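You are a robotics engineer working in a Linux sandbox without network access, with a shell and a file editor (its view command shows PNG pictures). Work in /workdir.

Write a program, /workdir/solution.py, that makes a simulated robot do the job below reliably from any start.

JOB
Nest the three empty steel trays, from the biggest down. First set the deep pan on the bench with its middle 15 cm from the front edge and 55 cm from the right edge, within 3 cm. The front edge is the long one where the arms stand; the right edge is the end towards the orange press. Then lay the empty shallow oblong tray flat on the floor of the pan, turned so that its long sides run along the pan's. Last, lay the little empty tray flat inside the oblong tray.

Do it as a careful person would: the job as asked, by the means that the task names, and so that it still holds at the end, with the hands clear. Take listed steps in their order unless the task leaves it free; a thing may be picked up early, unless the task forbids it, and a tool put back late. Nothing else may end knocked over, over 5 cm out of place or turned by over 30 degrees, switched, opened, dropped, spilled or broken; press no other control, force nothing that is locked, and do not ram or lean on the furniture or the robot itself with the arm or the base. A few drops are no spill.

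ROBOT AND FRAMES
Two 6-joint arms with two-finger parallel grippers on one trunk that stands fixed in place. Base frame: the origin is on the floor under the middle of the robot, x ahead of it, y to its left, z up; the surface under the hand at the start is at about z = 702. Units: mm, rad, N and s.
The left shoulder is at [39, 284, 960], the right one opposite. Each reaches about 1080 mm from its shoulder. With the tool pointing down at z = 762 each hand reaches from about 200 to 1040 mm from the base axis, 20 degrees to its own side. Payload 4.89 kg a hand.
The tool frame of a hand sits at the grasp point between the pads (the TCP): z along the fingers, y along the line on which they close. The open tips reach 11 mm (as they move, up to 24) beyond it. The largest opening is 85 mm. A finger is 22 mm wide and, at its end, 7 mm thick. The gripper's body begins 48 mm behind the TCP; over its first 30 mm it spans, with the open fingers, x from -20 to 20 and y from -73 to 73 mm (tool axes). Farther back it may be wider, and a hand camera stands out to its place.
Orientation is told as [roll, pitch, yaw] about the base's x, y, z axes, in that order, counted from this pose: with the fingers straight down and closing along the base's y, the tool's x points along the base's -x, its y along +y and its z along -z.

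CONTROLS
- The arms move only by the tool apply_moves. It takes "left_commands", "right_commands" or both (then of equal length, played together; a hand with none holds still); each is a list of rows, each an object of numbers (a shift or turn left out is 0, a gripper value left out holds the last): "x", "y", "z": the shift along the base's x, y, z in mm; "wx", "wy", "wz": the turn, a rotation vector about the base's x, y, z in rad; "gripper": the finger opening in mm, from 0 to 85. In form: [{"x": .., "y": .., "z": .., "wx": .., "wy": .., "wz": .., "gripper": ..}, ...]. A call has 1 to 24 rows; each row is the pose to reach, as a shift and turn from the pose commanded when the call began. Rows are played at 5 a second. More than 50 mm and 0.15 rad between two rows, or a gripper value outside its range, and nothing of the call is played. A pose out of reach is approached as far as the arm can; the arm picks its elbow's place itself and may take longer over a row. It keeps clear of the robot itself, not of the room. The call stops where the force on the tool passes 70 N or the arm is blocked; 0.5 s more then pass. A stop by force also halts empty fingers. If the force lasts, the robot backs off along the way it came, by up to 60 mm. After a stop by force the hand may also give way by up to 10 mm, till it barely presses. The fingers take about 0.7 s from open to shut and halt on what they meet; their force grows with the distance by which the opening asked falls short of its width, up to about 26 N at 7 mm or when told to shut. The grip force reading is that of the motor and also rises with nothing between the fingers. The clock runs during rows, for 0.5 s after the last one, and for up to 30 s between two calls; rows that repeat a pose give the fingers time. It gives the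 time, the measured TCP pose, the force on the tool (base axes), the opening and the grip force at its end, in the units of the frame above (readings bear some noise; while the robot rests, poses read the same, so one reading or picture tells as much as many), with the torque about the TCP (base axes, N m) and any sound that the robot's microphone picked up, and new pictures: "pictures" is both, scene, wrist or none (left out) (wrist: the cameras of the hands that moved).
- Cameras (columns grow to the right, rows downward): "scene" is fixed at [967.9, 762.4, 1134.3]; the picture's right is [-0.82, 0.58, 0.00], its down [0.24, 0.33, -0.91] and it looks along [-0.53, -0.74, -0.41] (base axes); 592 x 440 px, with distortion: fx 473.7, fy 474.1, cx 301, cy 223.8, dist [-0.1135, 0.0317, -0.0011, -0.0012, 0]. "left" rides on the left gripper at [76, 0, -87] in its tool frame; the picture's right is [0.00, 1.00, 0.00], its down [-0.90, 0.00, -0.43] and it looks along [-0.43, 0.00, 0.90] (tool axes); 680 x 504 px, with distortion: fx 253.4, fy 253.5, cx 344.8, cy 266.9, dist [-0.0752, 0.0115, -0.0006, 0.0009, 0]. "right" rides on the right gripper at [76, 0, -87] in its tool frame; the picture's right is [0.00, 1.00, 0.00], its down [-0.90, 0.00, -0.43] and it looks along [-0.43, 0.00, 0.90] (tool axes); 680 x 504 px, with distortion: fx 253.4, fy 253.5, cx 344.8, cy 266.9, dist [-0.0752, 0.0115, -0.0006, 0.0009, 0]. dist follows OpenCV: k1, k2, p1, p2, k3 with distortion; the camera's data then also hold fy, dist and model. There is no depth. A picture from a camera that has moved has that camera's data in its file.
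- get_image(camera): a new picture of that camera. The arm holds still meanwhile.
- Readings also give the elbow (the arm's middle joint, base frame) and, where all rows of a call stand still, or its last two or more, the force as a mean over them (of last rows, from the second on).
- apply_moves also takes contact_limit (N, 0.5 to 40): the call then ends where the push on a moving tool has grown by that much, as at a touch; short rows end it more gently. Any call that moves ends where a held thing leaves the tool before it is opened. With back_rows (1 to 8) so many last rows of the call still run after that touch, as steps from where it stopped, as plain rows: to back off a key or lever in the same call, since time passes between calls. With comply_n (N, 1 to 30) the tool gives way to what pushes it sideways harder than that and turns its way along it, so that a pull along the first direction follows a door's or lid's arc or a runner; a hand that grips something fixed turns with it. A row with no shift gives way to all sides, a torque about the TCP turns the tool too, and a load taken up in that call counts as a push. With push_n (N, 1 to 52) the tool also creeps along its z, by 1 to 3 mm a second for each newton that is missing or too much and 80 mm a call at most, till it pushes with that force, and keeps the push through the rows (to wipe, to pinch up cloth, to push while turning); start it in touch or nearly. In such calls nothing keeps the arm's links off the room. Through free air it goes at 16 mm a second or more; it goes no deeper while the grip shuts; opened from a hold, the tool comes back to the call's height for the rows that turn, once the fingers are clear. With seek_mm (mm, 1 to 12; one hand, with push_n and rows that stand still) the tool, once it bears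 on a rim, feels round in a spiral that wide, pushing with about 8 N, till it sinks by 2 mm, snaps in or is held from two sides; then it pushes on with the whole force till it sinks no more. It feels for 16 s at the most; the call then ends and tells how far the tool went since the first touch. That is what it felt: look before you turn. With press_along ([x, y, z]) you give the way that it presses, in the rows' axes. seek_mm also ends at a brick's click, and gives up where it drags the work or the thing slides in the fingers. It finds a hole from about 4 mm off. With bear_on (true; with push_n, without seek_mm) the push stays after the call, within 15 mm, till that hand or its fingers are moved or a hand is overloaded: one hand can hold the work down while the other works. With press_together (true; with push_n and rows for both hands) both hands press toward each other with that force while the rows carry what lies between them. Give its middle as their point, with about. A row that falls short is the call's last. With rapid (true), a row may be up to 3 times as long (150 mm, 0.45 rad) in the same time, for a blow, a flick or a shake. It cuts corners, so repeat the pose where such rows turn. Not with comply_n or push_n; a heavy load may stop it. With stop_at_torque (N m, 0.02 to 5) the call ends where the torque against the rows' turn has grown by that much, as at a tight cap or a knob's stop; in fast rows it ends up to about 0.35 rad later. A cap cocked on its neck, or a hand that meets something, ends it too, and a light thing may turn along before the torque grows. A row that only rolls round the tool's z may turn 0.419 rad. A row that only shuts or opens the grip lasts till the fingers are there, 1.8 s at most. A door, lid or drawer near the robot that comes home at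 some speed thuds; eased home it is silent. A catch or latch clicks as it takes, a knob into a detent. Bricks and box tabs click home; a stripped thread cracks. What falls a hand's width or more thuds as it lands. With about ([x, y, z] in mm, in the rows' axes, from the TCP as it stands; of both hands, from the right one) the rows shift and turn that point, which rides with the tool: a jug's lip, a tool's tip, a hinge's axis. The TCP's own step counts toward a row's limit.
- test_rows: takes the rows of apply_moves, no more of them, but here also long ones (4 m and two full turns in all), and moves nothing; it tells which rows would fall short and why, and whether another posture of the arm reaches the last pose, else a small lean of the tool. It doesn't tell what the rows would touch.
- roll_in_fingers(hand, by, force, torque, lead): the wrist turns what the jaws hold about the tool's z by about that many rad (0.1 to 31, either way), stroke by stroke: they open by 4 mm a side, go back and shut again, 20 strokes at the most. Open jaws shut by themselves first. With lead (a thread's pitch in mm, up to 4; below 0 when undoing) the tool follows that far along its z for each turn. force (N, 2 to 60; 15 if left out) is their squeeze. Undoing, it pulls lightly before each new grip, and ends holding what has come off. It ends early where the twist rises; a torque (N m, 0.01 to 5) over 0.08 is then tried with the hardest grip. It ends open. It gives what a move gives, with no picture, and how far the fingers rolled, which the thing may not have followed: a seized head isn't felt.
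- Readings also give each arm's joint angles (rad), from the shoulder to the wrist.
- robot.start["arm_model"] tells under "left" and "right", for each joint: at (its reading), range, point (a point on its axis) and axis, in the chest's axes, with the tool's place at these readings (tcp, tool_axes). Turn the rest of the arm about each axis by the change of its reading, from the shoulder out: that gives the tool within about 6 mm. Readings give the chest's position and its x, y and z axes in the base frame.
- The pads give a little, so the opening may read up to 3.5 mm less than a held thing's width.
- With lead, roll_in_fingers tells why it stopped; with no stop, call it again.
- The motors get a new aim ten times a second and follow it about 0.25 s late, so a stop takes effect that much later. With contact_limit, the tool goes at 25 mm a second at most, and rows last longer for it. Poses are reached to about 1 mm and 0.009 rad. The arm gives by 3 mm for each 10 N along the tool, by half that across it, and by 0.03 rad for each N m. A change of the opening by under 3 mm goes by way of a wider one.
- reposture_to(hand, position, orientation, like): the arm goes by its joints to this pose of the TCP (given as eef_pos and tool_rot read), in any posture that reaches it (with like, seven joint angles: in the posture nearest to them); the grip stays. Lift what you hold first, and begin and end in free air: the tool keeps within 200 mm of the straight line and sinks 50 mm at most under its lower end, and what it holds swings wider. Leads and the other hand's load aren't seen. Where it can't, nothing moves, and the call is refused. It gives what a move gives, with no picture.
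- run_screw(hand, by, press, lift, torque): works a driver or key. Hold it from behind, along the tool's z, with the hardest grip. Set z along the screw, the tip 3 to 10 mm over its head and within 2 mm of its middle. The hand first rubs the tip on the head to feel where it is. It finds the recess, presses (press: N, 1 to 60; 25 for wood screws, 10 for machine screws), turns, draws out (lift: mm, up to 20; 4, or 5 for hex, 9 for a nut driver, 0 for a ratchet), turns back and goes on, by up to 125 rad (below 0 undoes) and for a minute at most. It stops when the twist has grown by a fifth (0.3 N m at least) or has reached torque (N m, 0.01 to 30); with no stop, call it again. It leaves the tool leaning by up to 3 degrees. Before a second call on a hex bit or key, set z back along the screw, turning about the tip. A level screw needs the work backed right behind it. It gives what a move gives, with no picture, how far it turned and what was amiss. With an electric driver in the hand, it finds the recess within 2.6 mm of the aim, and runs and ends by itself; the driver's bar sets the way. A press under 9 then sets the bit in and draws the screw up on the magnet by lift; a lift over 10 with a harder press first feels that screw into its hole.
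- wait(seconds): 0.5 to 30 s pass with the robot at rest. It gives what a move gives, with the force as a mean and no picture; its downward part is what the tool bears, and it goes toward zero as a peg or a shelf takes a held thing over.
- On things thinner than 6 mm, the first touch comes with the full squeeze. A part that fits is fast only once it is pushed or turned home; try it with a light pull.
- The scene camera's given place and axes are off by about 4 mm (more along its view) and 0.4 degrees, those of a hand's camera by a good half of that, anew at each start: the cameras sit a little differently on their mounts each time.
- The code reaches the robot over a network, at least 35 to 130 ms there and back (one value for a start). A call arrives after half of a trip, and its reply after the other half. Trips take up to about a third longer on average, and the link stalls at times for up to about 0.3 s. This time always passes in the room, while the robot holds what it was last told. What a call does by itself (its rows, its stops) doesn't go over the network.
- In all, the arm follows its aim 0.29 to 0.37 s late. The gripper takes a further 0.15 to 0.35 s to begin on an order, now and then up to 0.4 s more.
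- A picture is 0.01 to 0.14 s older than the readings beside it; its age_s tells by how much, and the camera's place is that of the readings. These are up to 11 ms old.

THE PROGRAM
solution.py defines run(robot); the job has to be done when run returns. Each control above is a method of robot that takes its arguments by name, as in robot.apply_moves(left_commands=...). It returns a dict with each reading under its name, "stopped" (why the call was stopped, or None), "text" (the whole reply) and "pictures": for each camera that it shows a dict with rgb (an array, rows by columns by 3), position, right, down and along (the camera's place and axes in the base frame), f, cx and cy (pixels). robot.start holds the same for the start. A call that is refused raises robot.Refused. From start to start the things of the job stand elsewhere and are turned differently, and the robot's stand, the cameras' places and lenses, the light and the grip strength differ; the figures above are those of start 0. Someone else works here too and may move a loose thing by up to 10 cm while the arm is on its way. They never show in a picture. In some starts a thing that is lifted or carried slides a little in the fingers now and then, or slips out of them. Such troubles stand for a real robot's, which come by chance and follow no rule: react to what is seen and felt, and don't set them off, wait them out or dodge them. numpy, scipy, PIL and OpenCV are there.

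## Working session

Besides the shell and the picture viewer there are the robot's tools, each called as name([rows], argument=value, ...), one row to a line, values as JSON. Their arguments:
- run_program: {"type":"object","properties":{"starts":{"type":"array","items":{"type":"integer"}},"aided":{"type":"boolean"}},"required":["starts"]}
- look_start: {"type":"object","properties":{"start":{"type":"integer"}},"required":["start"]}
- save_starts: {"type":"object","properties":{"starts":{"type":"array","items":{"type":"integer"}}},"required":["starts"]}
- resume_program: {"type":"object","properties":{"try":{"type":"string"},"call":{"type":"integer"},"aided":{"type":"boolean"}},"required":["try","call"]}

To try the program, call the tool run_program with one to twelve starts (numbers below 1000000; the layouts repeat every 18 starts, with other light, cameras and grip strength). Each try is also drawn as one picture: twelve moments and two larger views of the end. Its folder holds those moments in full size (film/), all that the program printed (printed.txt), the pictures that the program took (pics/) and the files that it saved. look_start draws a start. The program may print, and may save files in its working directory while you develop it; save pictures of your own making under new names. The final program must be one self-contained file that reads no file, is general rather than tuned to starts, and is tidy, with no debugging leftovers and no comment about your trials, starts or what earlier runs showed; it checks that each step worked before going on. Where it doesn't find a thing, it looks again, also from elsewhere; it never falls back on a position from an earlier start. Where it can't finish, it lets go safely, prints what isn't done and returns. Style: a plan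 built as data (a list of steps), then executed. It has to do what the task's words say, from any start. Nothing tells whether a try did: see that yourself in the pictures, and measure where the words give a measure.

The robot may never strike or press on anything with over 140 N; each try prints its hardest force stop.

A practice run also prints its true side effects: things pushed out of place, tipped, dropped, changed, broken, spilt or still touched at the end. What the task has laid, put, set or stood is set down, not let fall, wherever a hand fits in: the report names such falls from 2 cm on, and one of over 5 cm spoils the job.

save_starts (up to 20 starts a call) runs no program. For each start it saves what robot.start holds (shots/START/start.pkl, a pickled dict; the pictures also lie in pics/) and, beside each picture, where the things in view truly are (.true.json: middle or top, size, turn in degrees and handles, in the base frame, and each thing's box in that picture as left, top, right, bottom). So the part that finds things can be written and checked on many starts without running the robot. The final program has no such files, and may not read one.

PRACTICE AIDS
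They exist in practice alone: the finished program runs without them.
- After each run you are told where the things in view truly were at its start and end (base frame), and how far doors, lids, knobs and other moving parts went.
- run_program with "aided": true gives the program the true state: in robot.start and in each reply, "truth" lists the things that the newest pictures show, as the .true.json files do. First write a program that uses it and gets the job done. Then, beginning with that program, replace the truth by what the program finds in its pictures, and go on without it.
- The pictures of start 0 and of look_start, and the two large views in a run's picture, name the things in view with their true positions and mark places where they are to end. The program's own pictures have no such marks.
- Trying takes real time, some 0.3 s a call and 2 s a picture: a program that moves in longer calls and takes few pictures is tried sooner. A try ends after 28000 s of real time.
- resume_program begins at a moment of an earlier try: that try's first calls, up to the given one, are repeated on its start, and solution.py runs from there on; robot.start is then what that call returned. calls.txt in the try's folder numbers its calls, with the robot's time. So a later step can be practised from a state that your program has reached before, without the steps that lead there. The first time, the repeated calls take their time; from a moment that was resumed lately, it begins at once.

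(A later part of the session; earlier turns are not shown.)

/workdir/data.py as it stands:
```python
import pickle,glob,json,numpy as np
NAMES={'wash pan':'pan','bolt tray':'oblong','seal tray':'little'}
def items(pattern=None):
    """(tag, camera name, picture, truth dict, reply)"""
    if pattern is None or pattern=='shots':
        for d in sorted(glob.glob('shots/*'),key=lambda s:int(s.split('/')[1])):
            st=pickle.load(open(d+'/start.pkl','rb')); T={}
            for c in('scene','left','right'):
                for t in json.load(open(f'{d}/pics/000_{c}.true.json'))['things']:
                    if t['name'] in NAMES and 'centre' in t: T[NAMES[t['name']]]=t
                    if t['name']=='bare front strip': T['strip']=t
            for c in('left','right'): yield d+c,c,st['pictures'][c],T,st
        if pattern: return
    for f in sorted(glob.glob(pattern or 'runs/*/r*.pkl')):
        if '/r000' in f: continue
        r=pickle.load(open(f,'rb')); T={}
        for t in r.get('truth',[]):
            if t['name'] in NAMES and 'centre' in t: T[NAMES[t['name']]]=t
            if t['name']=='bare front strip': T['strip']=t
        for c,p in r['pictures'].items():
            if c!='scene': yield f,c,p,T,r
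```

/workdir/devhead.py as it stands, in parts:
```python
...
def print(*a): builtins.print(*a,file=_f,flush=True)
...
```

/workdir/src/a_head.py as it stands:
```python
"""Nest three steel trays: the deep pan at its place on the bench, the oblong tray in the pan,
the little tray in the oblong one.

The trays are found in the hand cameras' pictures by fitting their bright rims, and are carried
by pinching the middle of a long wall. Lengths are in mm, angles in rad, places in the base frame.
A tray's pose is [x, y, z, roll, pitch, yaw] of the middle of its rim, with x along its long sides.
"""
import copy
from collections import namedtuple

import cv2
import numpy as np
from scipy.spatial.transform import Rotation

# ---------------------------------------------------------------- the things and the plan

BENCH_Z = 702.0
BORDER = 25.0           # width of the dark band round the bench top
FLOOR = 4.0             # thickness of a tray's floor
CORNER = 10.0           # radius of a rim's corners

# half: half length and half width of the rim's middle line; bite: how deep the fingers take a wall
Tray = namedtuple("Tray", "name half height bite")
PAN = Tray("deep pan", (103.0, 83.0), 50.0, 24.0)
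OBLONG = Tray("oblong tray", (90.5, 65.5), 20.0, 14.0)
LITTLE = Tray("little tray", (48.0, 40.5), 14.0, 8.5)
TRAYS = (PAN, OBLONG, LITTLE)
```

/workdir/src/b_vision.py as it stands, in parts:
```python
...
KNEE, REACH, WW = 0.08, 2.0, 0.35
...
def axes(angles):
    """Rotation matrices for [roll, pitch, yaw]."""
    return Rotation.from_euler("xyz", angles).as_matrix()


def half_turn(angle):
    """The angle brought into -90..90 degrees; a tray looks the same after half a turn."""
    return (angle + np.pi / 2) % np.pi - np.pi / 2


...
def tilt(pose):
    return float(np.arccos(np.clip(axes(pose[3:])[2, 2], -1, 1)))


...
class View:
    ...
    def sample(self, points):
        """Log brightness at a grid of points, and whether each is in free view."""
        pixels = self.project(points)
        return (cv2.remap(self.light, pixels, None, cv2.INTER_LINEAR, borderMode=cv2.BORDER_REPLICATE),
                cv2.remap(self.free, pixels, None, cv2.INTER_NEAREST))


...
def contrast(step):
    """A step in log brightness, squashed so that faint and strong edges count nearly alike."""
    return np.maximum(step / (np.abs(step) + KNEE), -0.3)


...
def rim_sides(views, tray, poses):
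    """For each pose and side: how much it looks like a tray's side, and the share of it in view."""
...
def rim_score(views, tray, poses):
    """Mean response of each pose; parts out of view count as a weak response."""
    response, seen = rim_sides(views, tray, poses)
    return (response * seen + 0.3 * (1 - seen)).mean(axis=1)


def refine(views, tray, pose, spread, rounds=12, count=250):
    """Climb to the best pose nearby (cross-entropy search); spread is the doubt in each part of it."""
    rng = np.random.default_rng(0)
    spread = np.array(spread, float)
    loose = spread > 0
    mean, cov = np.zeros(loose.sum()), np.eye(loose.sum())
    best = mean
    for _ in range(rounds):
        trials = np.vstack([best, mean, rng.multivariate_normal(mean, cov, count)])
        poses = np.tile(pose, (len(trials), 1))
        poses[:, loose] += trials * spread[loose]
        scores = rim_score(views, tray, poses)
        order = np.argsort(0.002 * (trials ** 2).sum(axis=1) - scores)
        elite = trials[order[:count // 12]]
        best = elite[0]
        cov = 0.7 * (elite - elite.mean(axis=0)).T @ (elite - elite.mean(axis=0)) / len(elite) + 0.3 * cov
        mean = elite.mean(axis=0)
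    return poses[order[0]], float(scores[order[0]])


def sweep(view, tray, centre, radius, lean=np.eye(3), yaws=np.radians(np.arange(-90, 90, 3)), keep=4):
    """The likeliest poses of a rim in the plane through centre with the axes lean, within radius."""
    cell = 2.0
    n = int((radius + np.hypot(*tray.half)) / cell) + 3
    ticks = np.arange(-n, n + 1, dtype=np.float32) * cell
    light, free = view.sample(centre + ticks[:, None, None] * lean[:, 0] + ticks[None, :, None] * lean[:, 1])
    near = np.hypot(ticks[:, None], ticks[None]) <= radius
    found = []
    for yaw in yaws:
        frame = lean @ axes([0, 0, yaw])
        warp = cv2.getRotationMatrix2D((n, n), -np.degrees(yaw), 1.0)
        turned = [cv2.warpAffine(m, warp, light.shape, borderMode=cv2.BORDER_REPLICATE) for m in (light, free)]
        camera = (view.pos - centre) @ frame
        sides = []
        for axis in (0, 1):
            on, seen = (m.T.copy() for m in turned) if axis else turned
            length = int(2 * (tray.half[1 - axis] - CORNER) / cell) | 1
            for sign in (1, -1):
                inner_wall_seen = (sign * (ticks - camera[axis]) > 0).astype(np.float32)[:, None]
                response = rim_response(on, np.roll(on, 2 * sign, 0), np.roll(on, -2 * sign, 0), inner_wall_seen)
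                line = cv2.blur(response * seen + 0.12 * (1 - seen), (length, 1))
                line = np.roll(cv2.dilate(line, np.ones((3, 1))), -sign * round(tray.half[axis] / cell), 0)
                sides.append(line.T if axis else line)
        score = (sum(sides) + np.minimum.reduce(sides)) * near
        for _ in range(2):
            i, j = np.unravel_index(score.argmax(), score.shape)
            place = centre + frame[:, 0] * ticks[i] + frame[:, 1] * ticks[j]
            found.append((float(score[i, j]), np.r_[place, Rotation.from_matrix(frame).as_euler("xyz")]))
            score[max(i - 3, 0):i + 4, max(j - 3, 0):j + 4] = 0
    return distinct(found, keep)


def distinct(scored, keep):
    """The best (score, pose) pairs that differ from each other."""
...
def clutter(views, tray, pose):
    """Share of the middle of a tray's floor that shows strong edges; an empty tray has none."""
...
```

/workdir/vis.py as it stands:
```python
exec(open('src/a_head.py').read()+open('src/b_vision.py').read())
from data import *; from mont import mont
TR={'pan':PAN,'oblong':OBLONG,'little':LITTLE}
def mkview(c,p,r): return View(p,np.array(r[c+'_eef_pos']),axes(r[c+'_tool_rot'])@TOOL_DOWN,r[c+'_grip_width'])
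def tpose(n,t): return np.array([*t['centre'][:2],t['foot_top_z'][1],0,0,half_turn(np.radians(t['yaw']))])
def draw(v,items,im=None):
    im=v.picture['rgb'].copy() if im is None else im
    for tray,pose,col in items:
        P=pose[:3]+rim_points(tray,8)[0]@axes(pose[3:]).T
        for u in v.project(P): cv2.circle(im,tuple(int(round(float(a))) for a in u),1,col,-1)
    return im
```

```bash
cd /workdir; sed -i 's/^KNEE, REACH, WW = .*/KNEE, REACH, WW = 0.07, 2.0, 0.7/' src/b_vision.py; cat >> src/b_vision.py <<'E'
def bench_edge(view, origin, heading, swing, inward, along):
    """The straight outer edge of the bench's dark border, as (score, point, inward heading).

    It is sought within the range inward from origin, over the stretch along, with its inward
    normal within swing of heading.
    """
    offsets, stretch = np.arange(*inward, 1.0), np.arange(*along, 4.0)
    band = int(BORDER)
    best = (0.0, origin, heading)
    for angle in heading + np.arange(-swing, swing + 1e-6, 0.005):
        normal, line = axes([0, 0, angle]).T[:2]
        light, free = view.sample(origin + offsets[:, None, None] * normal + stretch[None, :, None] * line)
        rise = np.roll(light, -3, 0) - np.roll(light, 3, 0)
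        both = contrast(-rise) + np.roll(contrast(rise), -band, 0)
        score = (both * free).sum(axis=1) / np.maximum(free.sum(axis=1), len(stretch) / 2) / 2
        i = 3 + score[3:-band - 3].argmax()
        if score[i] > best[0]:
            best = (float(score[i]), origin + offsets[i] * normal, angle)
    return best


def bench_corner(view):
    """The bench's front right corner and its heading, or None where an edge isn't seen."""
    below = np.r_[view.pos[:2], BENCH_Z]
    score, point, heading = bench_edge(view, below, 0.0, 0.2, (-300, 300), (-160, 400))
    if score < 0.35:
        return None
    score, end, _ = bench_edge(view, point, heading + np.pi / 2, 0.0, (-600, 150), (-260, -30))
    return (end, heading) if score >= 0.35 else None


E
cat > t7.py <<'E'
from vis import *
np.set_printoptions(precision=1,suppress=True)
E=[]
for tag,c,p,T,r in list(items('shots'))+list(items('runs/*/r001_survey.pkl')):
    if c!='right': continue
    v=mkview(c,p,r); t=np.array(T['strip']['top'][:2])-[130,720]
    below = np.r_[v.pos[:2], BENCH_Z]
    s1,pt,h=bench_edge(v,below,0,.2,(-300,300),(-160,400))
    s2,e,_=bench_edge(v,pt,h+np.pi/2,0,(-600,150),(-260,-30))
    g=e+axes([0,0,h])@[150,550,0]
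    print(tag[5:22],round(s1,2),round(s2,2),g[:2]-t-[150,550],round(h,3),end=' | ')
E
time python3 t7.py
```

```text
/0right 0.83 0.81 [ 0.5 -3.7] 0.0 | /1right 0.77 0.79 [-7.3 -3.4] 0.0 | /2right 0.74 0.78 [ 0.1 -1.8] -0.005 | /3right 0.76 0.8 [-4.4 -3.9] 0.0 | /4right 0.77 0.79 [-11.9  -4.3] 0.005 | /5right 0.72 0.39 [386.4   3.6] 0.07 | /6right 0.68 0.79 [-1.4  4.9] 0.0 | /7right 0.82 0.79 [-1.5 -2.1] 0.0 | /8right 0.73 0.32 [386.8   1.9] 0.07 | /9right 0.78 0.78 [1. 1.] 0.0 | /10right 0.76 0.72 [2.5 0.4] 0.0 | /11right 0.84 0.81 [-2.2 -2.8] 0.005 | /12right 0.7 0.81 [-6.3 -0.7] 0.005 | /13right 0.73 0.8 [1.6 0.5] -0.005 | /14right 0.75 0.8 [-2.7  1.7] 0.0 | /15right 0.84 0.81 [-2.6 -4.4] -0.005 | /16right 0.73 0.57 [-5.2 -7.1] 0.0 | /17right 0.72 0.47 [405.6  -5. ] 0.075 | /18right 0.85 0.8 [-3.9  6. ] 0.0 | /19right 0.79 0.8 [ 3.8 -0.4] 0.005 | /20right 0.84 0.58 [399.3   3. ] 0.075 | /21right 0.69 0.82 [-1.5 -1.8] 0.005 | /22right 0.81 0.78 [-2.1 -1.8] 0.0 | /23right 0.7 0.81 [-7.7 -8.1] 0.0 | /24right 0.63 0.67 [-4.6 -0.6] 0.0 | /25right 0.83 0.8 [-3.5 -1.9] 0.0 | /26right 0.78 0.51 [402.2   5.6] 0.075 | /27right 0.79 0.8 [-3.2 -2.3] -0.005 | /28right 0.78 0.77 [2.4 0. ] 0.0 | /29right 0.79 0.8 [2.4 2.4] -0.005 | /30right 0.85 0.81 [-4.  -3.9] 0.0 | /31right 0.83 0.79 [-1.9 -0.2] 0.0 | /32right 0.81 0.79 [-3.9  0.5] 0.0 | /33right 0.74 0.77 [-12.7  -0.7] 0.0 | /34right 0.84 0.82 [ -2.6 -11. ] 0.0 | /35right 0.77 0.8 [ 0.9 -5.7] 0.0 | 003_start1/r001_s 0.8 0.81 [-1.7 -3.2] 0.0 | 003_start2/r001_s 0.79 0.81 [ 1.7 -2.9] -0.005 | 003_start3/r001_s 0.73 0.8 [-5.  -4.5] 0.0 | 003_start4/r001_s 0.81 0.81 [-7.1 -4. ] 0.005 | 
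real	0m33.861s
user	0m22.477s
sys	0m11.565s
```

```bash
cd /workdir; python3 - <<'E'
s=open('src/b_vision.py').read()
s=s.replace("KNEE, REACH, WW = 0.07, 2.0, 0.7\n","").replace("+ KNEE)","+ 0.07)").replace("REACH *","2.0 *").replace("WW *","0.7 *")
s=s.replace("0.0, 0.2, (-300, 300), (-160, 400))","0.0, 0.2, (-300, 100), (-160, 400))").replace("< 0.35:","< 0.5:").replace(">= 0.35 else",">= 0.45 else")
a=s.index("def bench_edge")
s=s[:a]+'''def fit_flat(view, tray, xy, radius, base=BENCH_Z):
    """Empty trays lying flat on the level base within radius of xy, as (score, pose), best first."""
    fits = []
    for _, guess in sweep(view, tray, np.r_[xy, base + tray.height], radius):
        if clutter([view], tray, guess) < 0.3:
            pose, score = refine([view], tray, guess, [2, 2, 1.5, 0, 0, 0.02], 8, 120)
            fits.append((score, pose))
    return distinct(fits, 3)


def straight_edges(view, xy, radius):
    """The longest straight edges round xy, each as the two rays from the camera to its ends."""
    level = BENCH_Z + PAN.height
    ticks = np.arange(-radius, radius, 0.8)
    light, free = view.sample(np.dstack([*np.meshgrid(ticks + xy[0], ticks + xy[1]),
                                         np.full((len(ticks),) * 2, level)]))
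    picture = np.clip((light - np.median(light)) * 130 + 150, 0, 255).astype(np.uint8)
    lines = cv2.createLineSegmentDetector().detect(picture)[0]
    if lines is None:
        return np.zeros((0, 2, 3))
    ends = lines.reshape(-1, 2, 2).astype(float)
    run = ends[:, 1] - ends[:, 0]
    length = np.linalg.norm(run, axis=1)
    middle = np.clip(ends.mean(axis=1).astype(int), 0, len(ticks) - 1)
    ends += (run[:, ::-1] * [1, -1] / length[:, None] * 1.8)[:, None]       # on to the bright side
    length *= free[middle[:, 1], middle[:, 0]]
    ends = ends[np.argsort(-length)[:min(110, (length > 22).sum())]]
    return np.dstack([ends * 0.8 - radius + xy, np.full((len(ends), 2), level)]) - view.pos


def rims_from_edges(view, tray, rays):
    """Every likely pose that lays three sides of a rim on three of the edges."""
    def unit(v):
        return v / np.maximum(np.linalg.norm(v, axis=-1, keepdims=True), 1e-9)

    def dot(a, b):
        return (a * b).sum(axis=-1, keepdims=True)

    planes, run = unit(np.cross(rays[:, 0], rays[:, 1])), unit(rays[:, 1] - rays[:, 0])
    alike = np.abs(run @ run.T)
    i, j, k = np.nonzero(np.triu(alike > 0.85, 1)[:, :, None] & (alike < 0.6)[:, None, :])
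    along = unit(np.cross(planes[i], planes[j]))
    up = unit(np.cross(along, np.cross(along, planes[k])))
    up *= np.sign(up[:, 2:])
    across = np.cross(up, along)
    ends = [rays[n] / np.maximum(-dot(rays[n], up[:, None]), 1e-6) for n in (i, j, k)]   # at unit depth
    s = [dot(e, along[:, None])[..., 0] for e in ends]
    t = [dot(e, across[:, None])[..., 0] for e in ends]
    poses = []
    for (length, width), frame in ((tray.half, (along, across)), (tray.half[::-1], (across, -along))):
        depth = 2 * width / np.maximum(np.abs(t[0] - t[1]).mean(axis=1, keepdims=True), 1e-6)
        mid_t = depth * (t[0] + t[1]).mean(axis=1, keepdims=True) / 2
        end_s = depth * s[2].mean(axis=1, keepdims=True)
        sides_s = depth * np.hstack(s[:2])
        mid_s = end_s + length * np.sign(sides_s.mean(axis=1, keepdims=True) - end_s)
        centre = view.pos + mid_s * along + mid_t * across - depth * up
        lowest = (centre[:, 2] - tray.height * up[:, 2]
                  - length * np.abs(along[:, 2]) - width * np.abs(across[:, 2]))
        likely = ((np.abs(sides_s - mid_s).max(axis=1) < length + 8)
                  & (np.abs(depth * t[2] - mid_t).max(axis=1) < width + 8)
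                  & (up[:, 2] > 0.25) & (lowest > BENCH_Z - 20) & (lowest < BENCH_Z + PAN.height + 20))
        if likely.any():
            angles = Rotation.from_matrix(np.dstack([*frame, up])[likely]).as_euler("xyz")
            poses.append(np.hstack([centre[likely], angles]))
    return np.vstack(poses) if poses else np.zeros((0, 6))


def fit_askew(views, tray, xy, radius):
    """The best (score, pose) of a tray that lies any way round xy, from views of several places."""
    guesses = []
    for view in views:
        poses = rims_from_edges(view, tray, straight_edges(view, xy, radius))
        scores = np.concatenate([np.zeros(0)] + [rim_score([view], tray, poses[n:n + 4000])
                                                 for n in range(0, len(poses), 4000)])
        guesses += distinct([(scores[n], poses[n]) for n in np.argsort(-scores)[:200]], 8)
    fits = [refine(views, tray, pose, [3, 3, 5, 0.05, 0.05, 0.02], 14, 200) for _, pose in guesses]
    return max(((score, pose) for pose, score in fits), key=lambda fit: fit[0], default=(0.0, None))


'''+s[a:]
s=s.replace('''def sweep(view, tray, centre, radius, lean=np.eye(3), yaws=np.radians(np.arange(-90, 90, 3)), keep=4):
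    """The likeliest poses of a rim in the plane through centre with the axes lean, within radius."""''','''def sweep(view, tray, centre, radius):
    """The likeliest poses of a level rim at the height of centre and within radius of it."""''')
s=s.replace("view.sample(centre + ticks[:, None, None] * lean[:, 0] + ticks[None, :, None] * lean[:, 1])","view.sample(centre + ticks[:, None, None] * [1, 0, 0] + ticks[None, :, None] * [0, 1, 0])")
s=s.replace("for yaw in yaws:\n        frame = lean @ axes([0, 0, yaw])","for yaw in np.radians(np.arange(-90, 90, 3)):\n        frame = axes([0, 0, yaw])")
s=s.replace('''np.r_[place, Rotation.from_matrix(frame).as_euler("xyz")]''',"np.r_[place, 0, 0, yaw]").replace("return distinct(found, keep)","return distinct(found, 10)")
s=s.replace("""            score[max(i - 3, 0):i + 4, max(j - 3, 0):j + 4] = 0""","""            score[max(i - 3, 0):i + 4, max(j - 3, 0):j + 4] = 0""").replace("for _ in range(2):\n            i, j","for _ in range(3):\n            i, j")
open('src/b_vision.py','w').write(s)
E
cat > t8.py <<'E'
from vis import *
import sys,multiprocessing as mp
cv2.setNumThreads(1)
np.set_printoptions(precision=2,suppress=True)
def job(it):
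    tag,c,p,T,r=it; v=mkview(c,p,r); out=[]
    kind=[k for k in('hover','near','check') if k in tag]
    if not kind: return out
    for n,tray in TR.items():
        if n not in T or T[n]['tilt']: continue
        q=tpose(n,T[n])
        if np.linalg.norm(q[:2]-v.pos[:2])>135: continue
        f=fit_flat(v,tray,q[:2],120,q[2]-tray.height)
        g=[a for a in f if np.linalg.norm(a[1][:2]-q[:2])<8]; b=[a for a in f if np.linalg.norm(a[1][:2]-q[:2])>=8]
        s,pp=fit_askew([v],tray,q[:2],200)
        out.append((n,kind[0],round(g[0][0],2) if g else 0,round(b[0][0],2) if b else 0,round(s,2),round(np.linalg.norm(pp[:3]-q[:3]),1),round(np.degrees(tilt(pp)),1),tag[5:]))
    return out
with mp.Pool(2) as P: R=sum(P.map(job,list(items('runs/003*/r*.pkl'))),[])
for n in TR:
  for k in('hover','near','check'):
    a=np.array([r[2:7] for r in R if r[:2]==(n,k)])
    if len(a): print(n,k,len(a),'min',a.min(0),'max',a.max(0),'minmargin',(a[:,0]-a[:,1]).min().round(2))
E
export OMP_NUM_THREADS=1 OPENBLAS_NUM_THREADS=1; time python3 t8.py
```

```text
pan hover 7 min [0.   0.   1.17 1.8  0.2 ] max [1.3  1.05 1.3  5.3  2.5 ] minmargin 0.0
pan near 8 min [0.   0.   0.86 2.9  0.4 ] max [ 1.    0.87  1.09 28.2   4.7 ] minmargin -0.02
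pan check 11 min [0.   0.   1.13 2.   0.3 ] max [ 1.29  1.12  1.29 25.6   2.5 ] minmargin -1.05
oblong hover 7 min [0.   0.82 1.34 1.3  0.2 ] max [1.39 1.1  1.46 4.6  1.1 ] minmargin -1.1
oblong near 8 min [0.   0.   1.02 1.2  0.2 ] max [1.2  0.94 1.21 5.9  7.3 ] minmargin 0.0
oblong check 7 min [0.   1.06 1.38 1.   0.2 ] max [1.5  1.25 1.5  4.5  0.5 ] minmargin -1.12
little hover 5 min [1.1  0.   1.24 2.   1.2 ] max [1.19 0.91 1.35 5.   3.3 ] minmargin 0.19
little near 5 min [0.83 0.52 0.92 0.9  1.2 ] max [ 1.03  0.79  1.17 59.6  12.9 ] minmargin 0.16
little check 4 min [1.   0.75 1.19 0.9  3.  ] max [1.12 1.01 1.27 4.8  8.  ] minmargin 0.09
real	0m46.928s
user	1m23.702s
sys	0m1.205s
```

```bash
cd /workdir; cat > t9.py <<'E'
from vis import *
np.set_printoptions(precision=2,suppress=True)
for tag,c,p,T,r in items('runs/003*/r*.pkl'):
    if not any(k in tag for k in('hover','near','check')): continue
    v=mkview(c,p,r)
    for n,tray in TR.items():
        if n not in T or T[n]['tilt']: continue
        q=tpose(n,T[n])
        if np.linalg.norm(q[:2]-v.pos[:2])>135: continue
        S=sweep(v,tray,q[:3],120)
        g=[(i,s,pp) for i,(s,pp) in enumerate(S) if np.linalg.norm(pp[:2]-q[:2])<8]
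        cl=clutter([v],tray,q)
        if not g or cl>.2 or g[0][0]>0: print(tag[9:],n,'rank',g[0][0] if g else None,round(cl,2),[round(s,2) for s,_ in S[:3]])
E
python3 t9.py
```

```text
start1/r012_bolt_tray_near.pkl oblong rank 3 0.0 [1.88, 1.54, 1.51]
start1/r024_bolt_tray_near.pkl pan rank 1 0.02 [1.59, 1.58, 1.49]
start1/r035_seal_tray_check.pkl pan rank 0 0.31 [3.34, 2.98, 2.48]
start1/r035_seal_tray_check.pkl oblong rank 0 0.32 [4.2, 3.31, 2.89]
start2/r026_seal_tray_hover.pkl pan rank 0 0.34 [2.91, 2.59, 2.33]
start2/r026_seal_tray_hover.pkl oblong rank 0 0.35 [4.21, 3.88, 3.18]
start2/r027_seal_tray_near.pkl pan rank 0 0.41 [1.79, 1.75, 1.57]
start2/r027_seal_tray_near.pkl oblong rank 2 0.36 [2.48, 2.36, 2.27]
start2/r027_seal_tray_near.pkl little rank 1 0.03 [2.08, 2.04, 1.99]
start2/r033_seal_tray_check.pkl pan rank 0 0.32 [3.05, 2.62, 2.44]
start2/r033_seal_tray_check.pkl oblong rank 0 0.24 [4.2, 3.72, 3.21]
start3/r027_seal_tray_check.pkl pan rank 0 0.23 [3.27, 2.65, 2.49]
start3/r027_seal_tray_check.pkl oblong rank 0 0.27 [3.88, 3.15, 3.0]
start4/r027_seal_tray_check.pkl pan rank 0 0.3 [3.12, 2.76, 2.52]
start4/r027_seal_tray_check.pkl oblong rank 0 0.34 [3.88, 3.04, 2.84]
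```

```bash
cd /workdir; python3 - <<'E'
s=open('src/b_vision.py').read()
a=s.index("def fit_flat"); b=s.index("def straight_edges")
s=s[:a]+'''def fit_flat(view, tray, xy, radius, base=BENCH_Z):
    """Poses of the tray lying flat on the level base within radius of xy, as (score, pose), best first."""
    guesses = sweep(view, tray, np.r_[xy, base + tray.height], radius)
    return distinct([refine([view], tray, guess, [2, 2, 1.5, 0, 0, 0.02], 8, 120) for _, guess in guesses
                     if clutter([view], tray, guess) < 0.5], 3)


def weakest_side(views, tray, pose):
    """The lowest response among the sides that are well in view; 0 if under three are."""
    response, seen = (values[0] for values in rim_sides(views, tray, pose[None]))
    return float(response[seen > 0.3].min()) if (seen > 0.3).sum() >= 3 else 0.0


'''+s[b:]
s=s.replace("return poses[order[0]], float(scores[order[0]])","return float(scores[order[0]]), poses[order[0]]")
s=s.replace('"""Climb to the best pose nearby (cross-entropy search); spread is the doubt in each part of it."""','"""The best (score, pose) nearby, by cross-entropy search; spread is the doubt in each part of pose."""')
s=s.replace("max(((score, pose) for pose, score in fits), key=lambda fit: fit[0], default=(0.0, None))","max(fits, key=lambda fit: fit[0], default=(0.0, None))")
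open('src/b_vision.py','w').write(s)
E
cat > t10.py <<'E'
from vis import *
import sys,multiprocessing as mp
cv2.setNumThreads(1)
np.set_printoptions(precision=2,suppress=True)
def job(it):
    tag,c,p,T,r=it; v=mkview(c,p,r); out=[]
    if not any(k in tag for k in('hover','check','look')) or r[c+'_grip_width']<80 or r[c+'_eef_pos'][2]>920: return out
    for n,tray in TR.items():
        q=tpose(n,T[n]) if n in T else None
        if q is not None and T[n]['tilt']: continue
        if q is not None and np.linalg.norm(q[:2]-v.pos[:2])<135:
            f=fit_flat(v,tray,q[:2],120,q[2]-tray.height)
            for s,pp in f: out.append((n,'true' if np.linalg.norm(pp[:2]-q[:2])<8 and abs(half_turn(pp[5]-q[5]))<.1 else 'near',round(s,2),round(weakest_side([v],tray,pp),2),tag[5:]))
        elif q is None or np.linalg.norm(q[:2]-v.pos[:2])>240:
            f=fit_flat(v,tray,v.pos[:2]+[50,0],100,{'pan':702,'oblong':706,'little':710}[n])
            for s,pp in f: out.append((n,'absent',round(s,2),round(weakest_side([v],tray,pp),2),tag[5:]))
    return out
with mp.Pool(2) as P: R=sum(P.map(job,list(items(sys.argv[1]))),[])
for n in TR:
  for k in('true','near','absent'):
    a=[r[2:] for r in R if r[:2]==(n,k)]
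    sg=1 if k=='true' else -1
    print(n,k,len(a),sorted(a,key=lambda r:sg*r[0])[:1],sorted(a,key=lambda r:sg*r[1])[:2])
E
export OMP_NUM_THREADS=1 OPENBLAS_NUM_THREADS=1; time python3 t10.py 'runs/003*/r*.pkl' | sed 's/.pkl//g; s/003_start//g'
```

```text
pan true 20 [(0.8, 0.6, '4/r011_wash_pan_check')] [(0.8, 0.6, '4/r011_wash_pan_check'), (0.89, 0.75, '4/r003_wash_pan_hover')]
pan near 34 [(1.12, 0.99, '3/r011_wash_pan_check')] [(1.12, 0.99, '3/r011_wash_pan_check'), (1.05, 0.99, '3/r027_seal_tray_check')]
pan absent 24 [(0.71, 0.07, '1/r011_bolt_tray_hover')] [(0.38, 0.28, '4/r020_seal_tray_hover'), (0.7, 0.18, '1/r011_bolt_tray_hover')]
oblong true 17 [(0.96, 0.43, '1/r011_bolt_tray_hover')] [(0.96, 0.43, '1/r011_bolt_tray_hover'), (1.11, 0.59, '2/r033_seal_tray_check')]
oblong near 25 [(1.25, 1.07, '3/r019_bolt_tray_check')] [(1.25, 1.07, '3/r019_bolt_tray_check'), (1.22, 1.06, '3/r027_seal_tray_check')]
oblong absent 33 [(0.78, 0.07, '2/r010_wash_pan_check')] [(0.65, 0.28, '1/r003_wash_pan_hover'), (0.31, 0.21, '4/r020_seal_tray_hover')]
little true 19 [(0.64, 0.37, '4/r020_seal_tray_hover')] [(0.79, -0.1, '3/r020_seal_tray_hover'), (0.82, 0.06, '2/r019_seal_tray_hover')]
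little near 8 [(1.01, 0.77, '3/r027_seal_tray_check')] [(1.01, 0.77, '3/r027_seal_tray_check'), (0.91, 0.47, '2/r026_seal_tray_hover')]
little absent 51 [(0.78, 0.05, '1/r011_bolt_tray_hover')] [(0.32, 0.07, '4/r003_wash_pan_hover'), (0.78, 0.05, '1/r011_bolt_tray_hover')]
real	0m20.804s
user	0m38.751s
sys	0m0.540s
```

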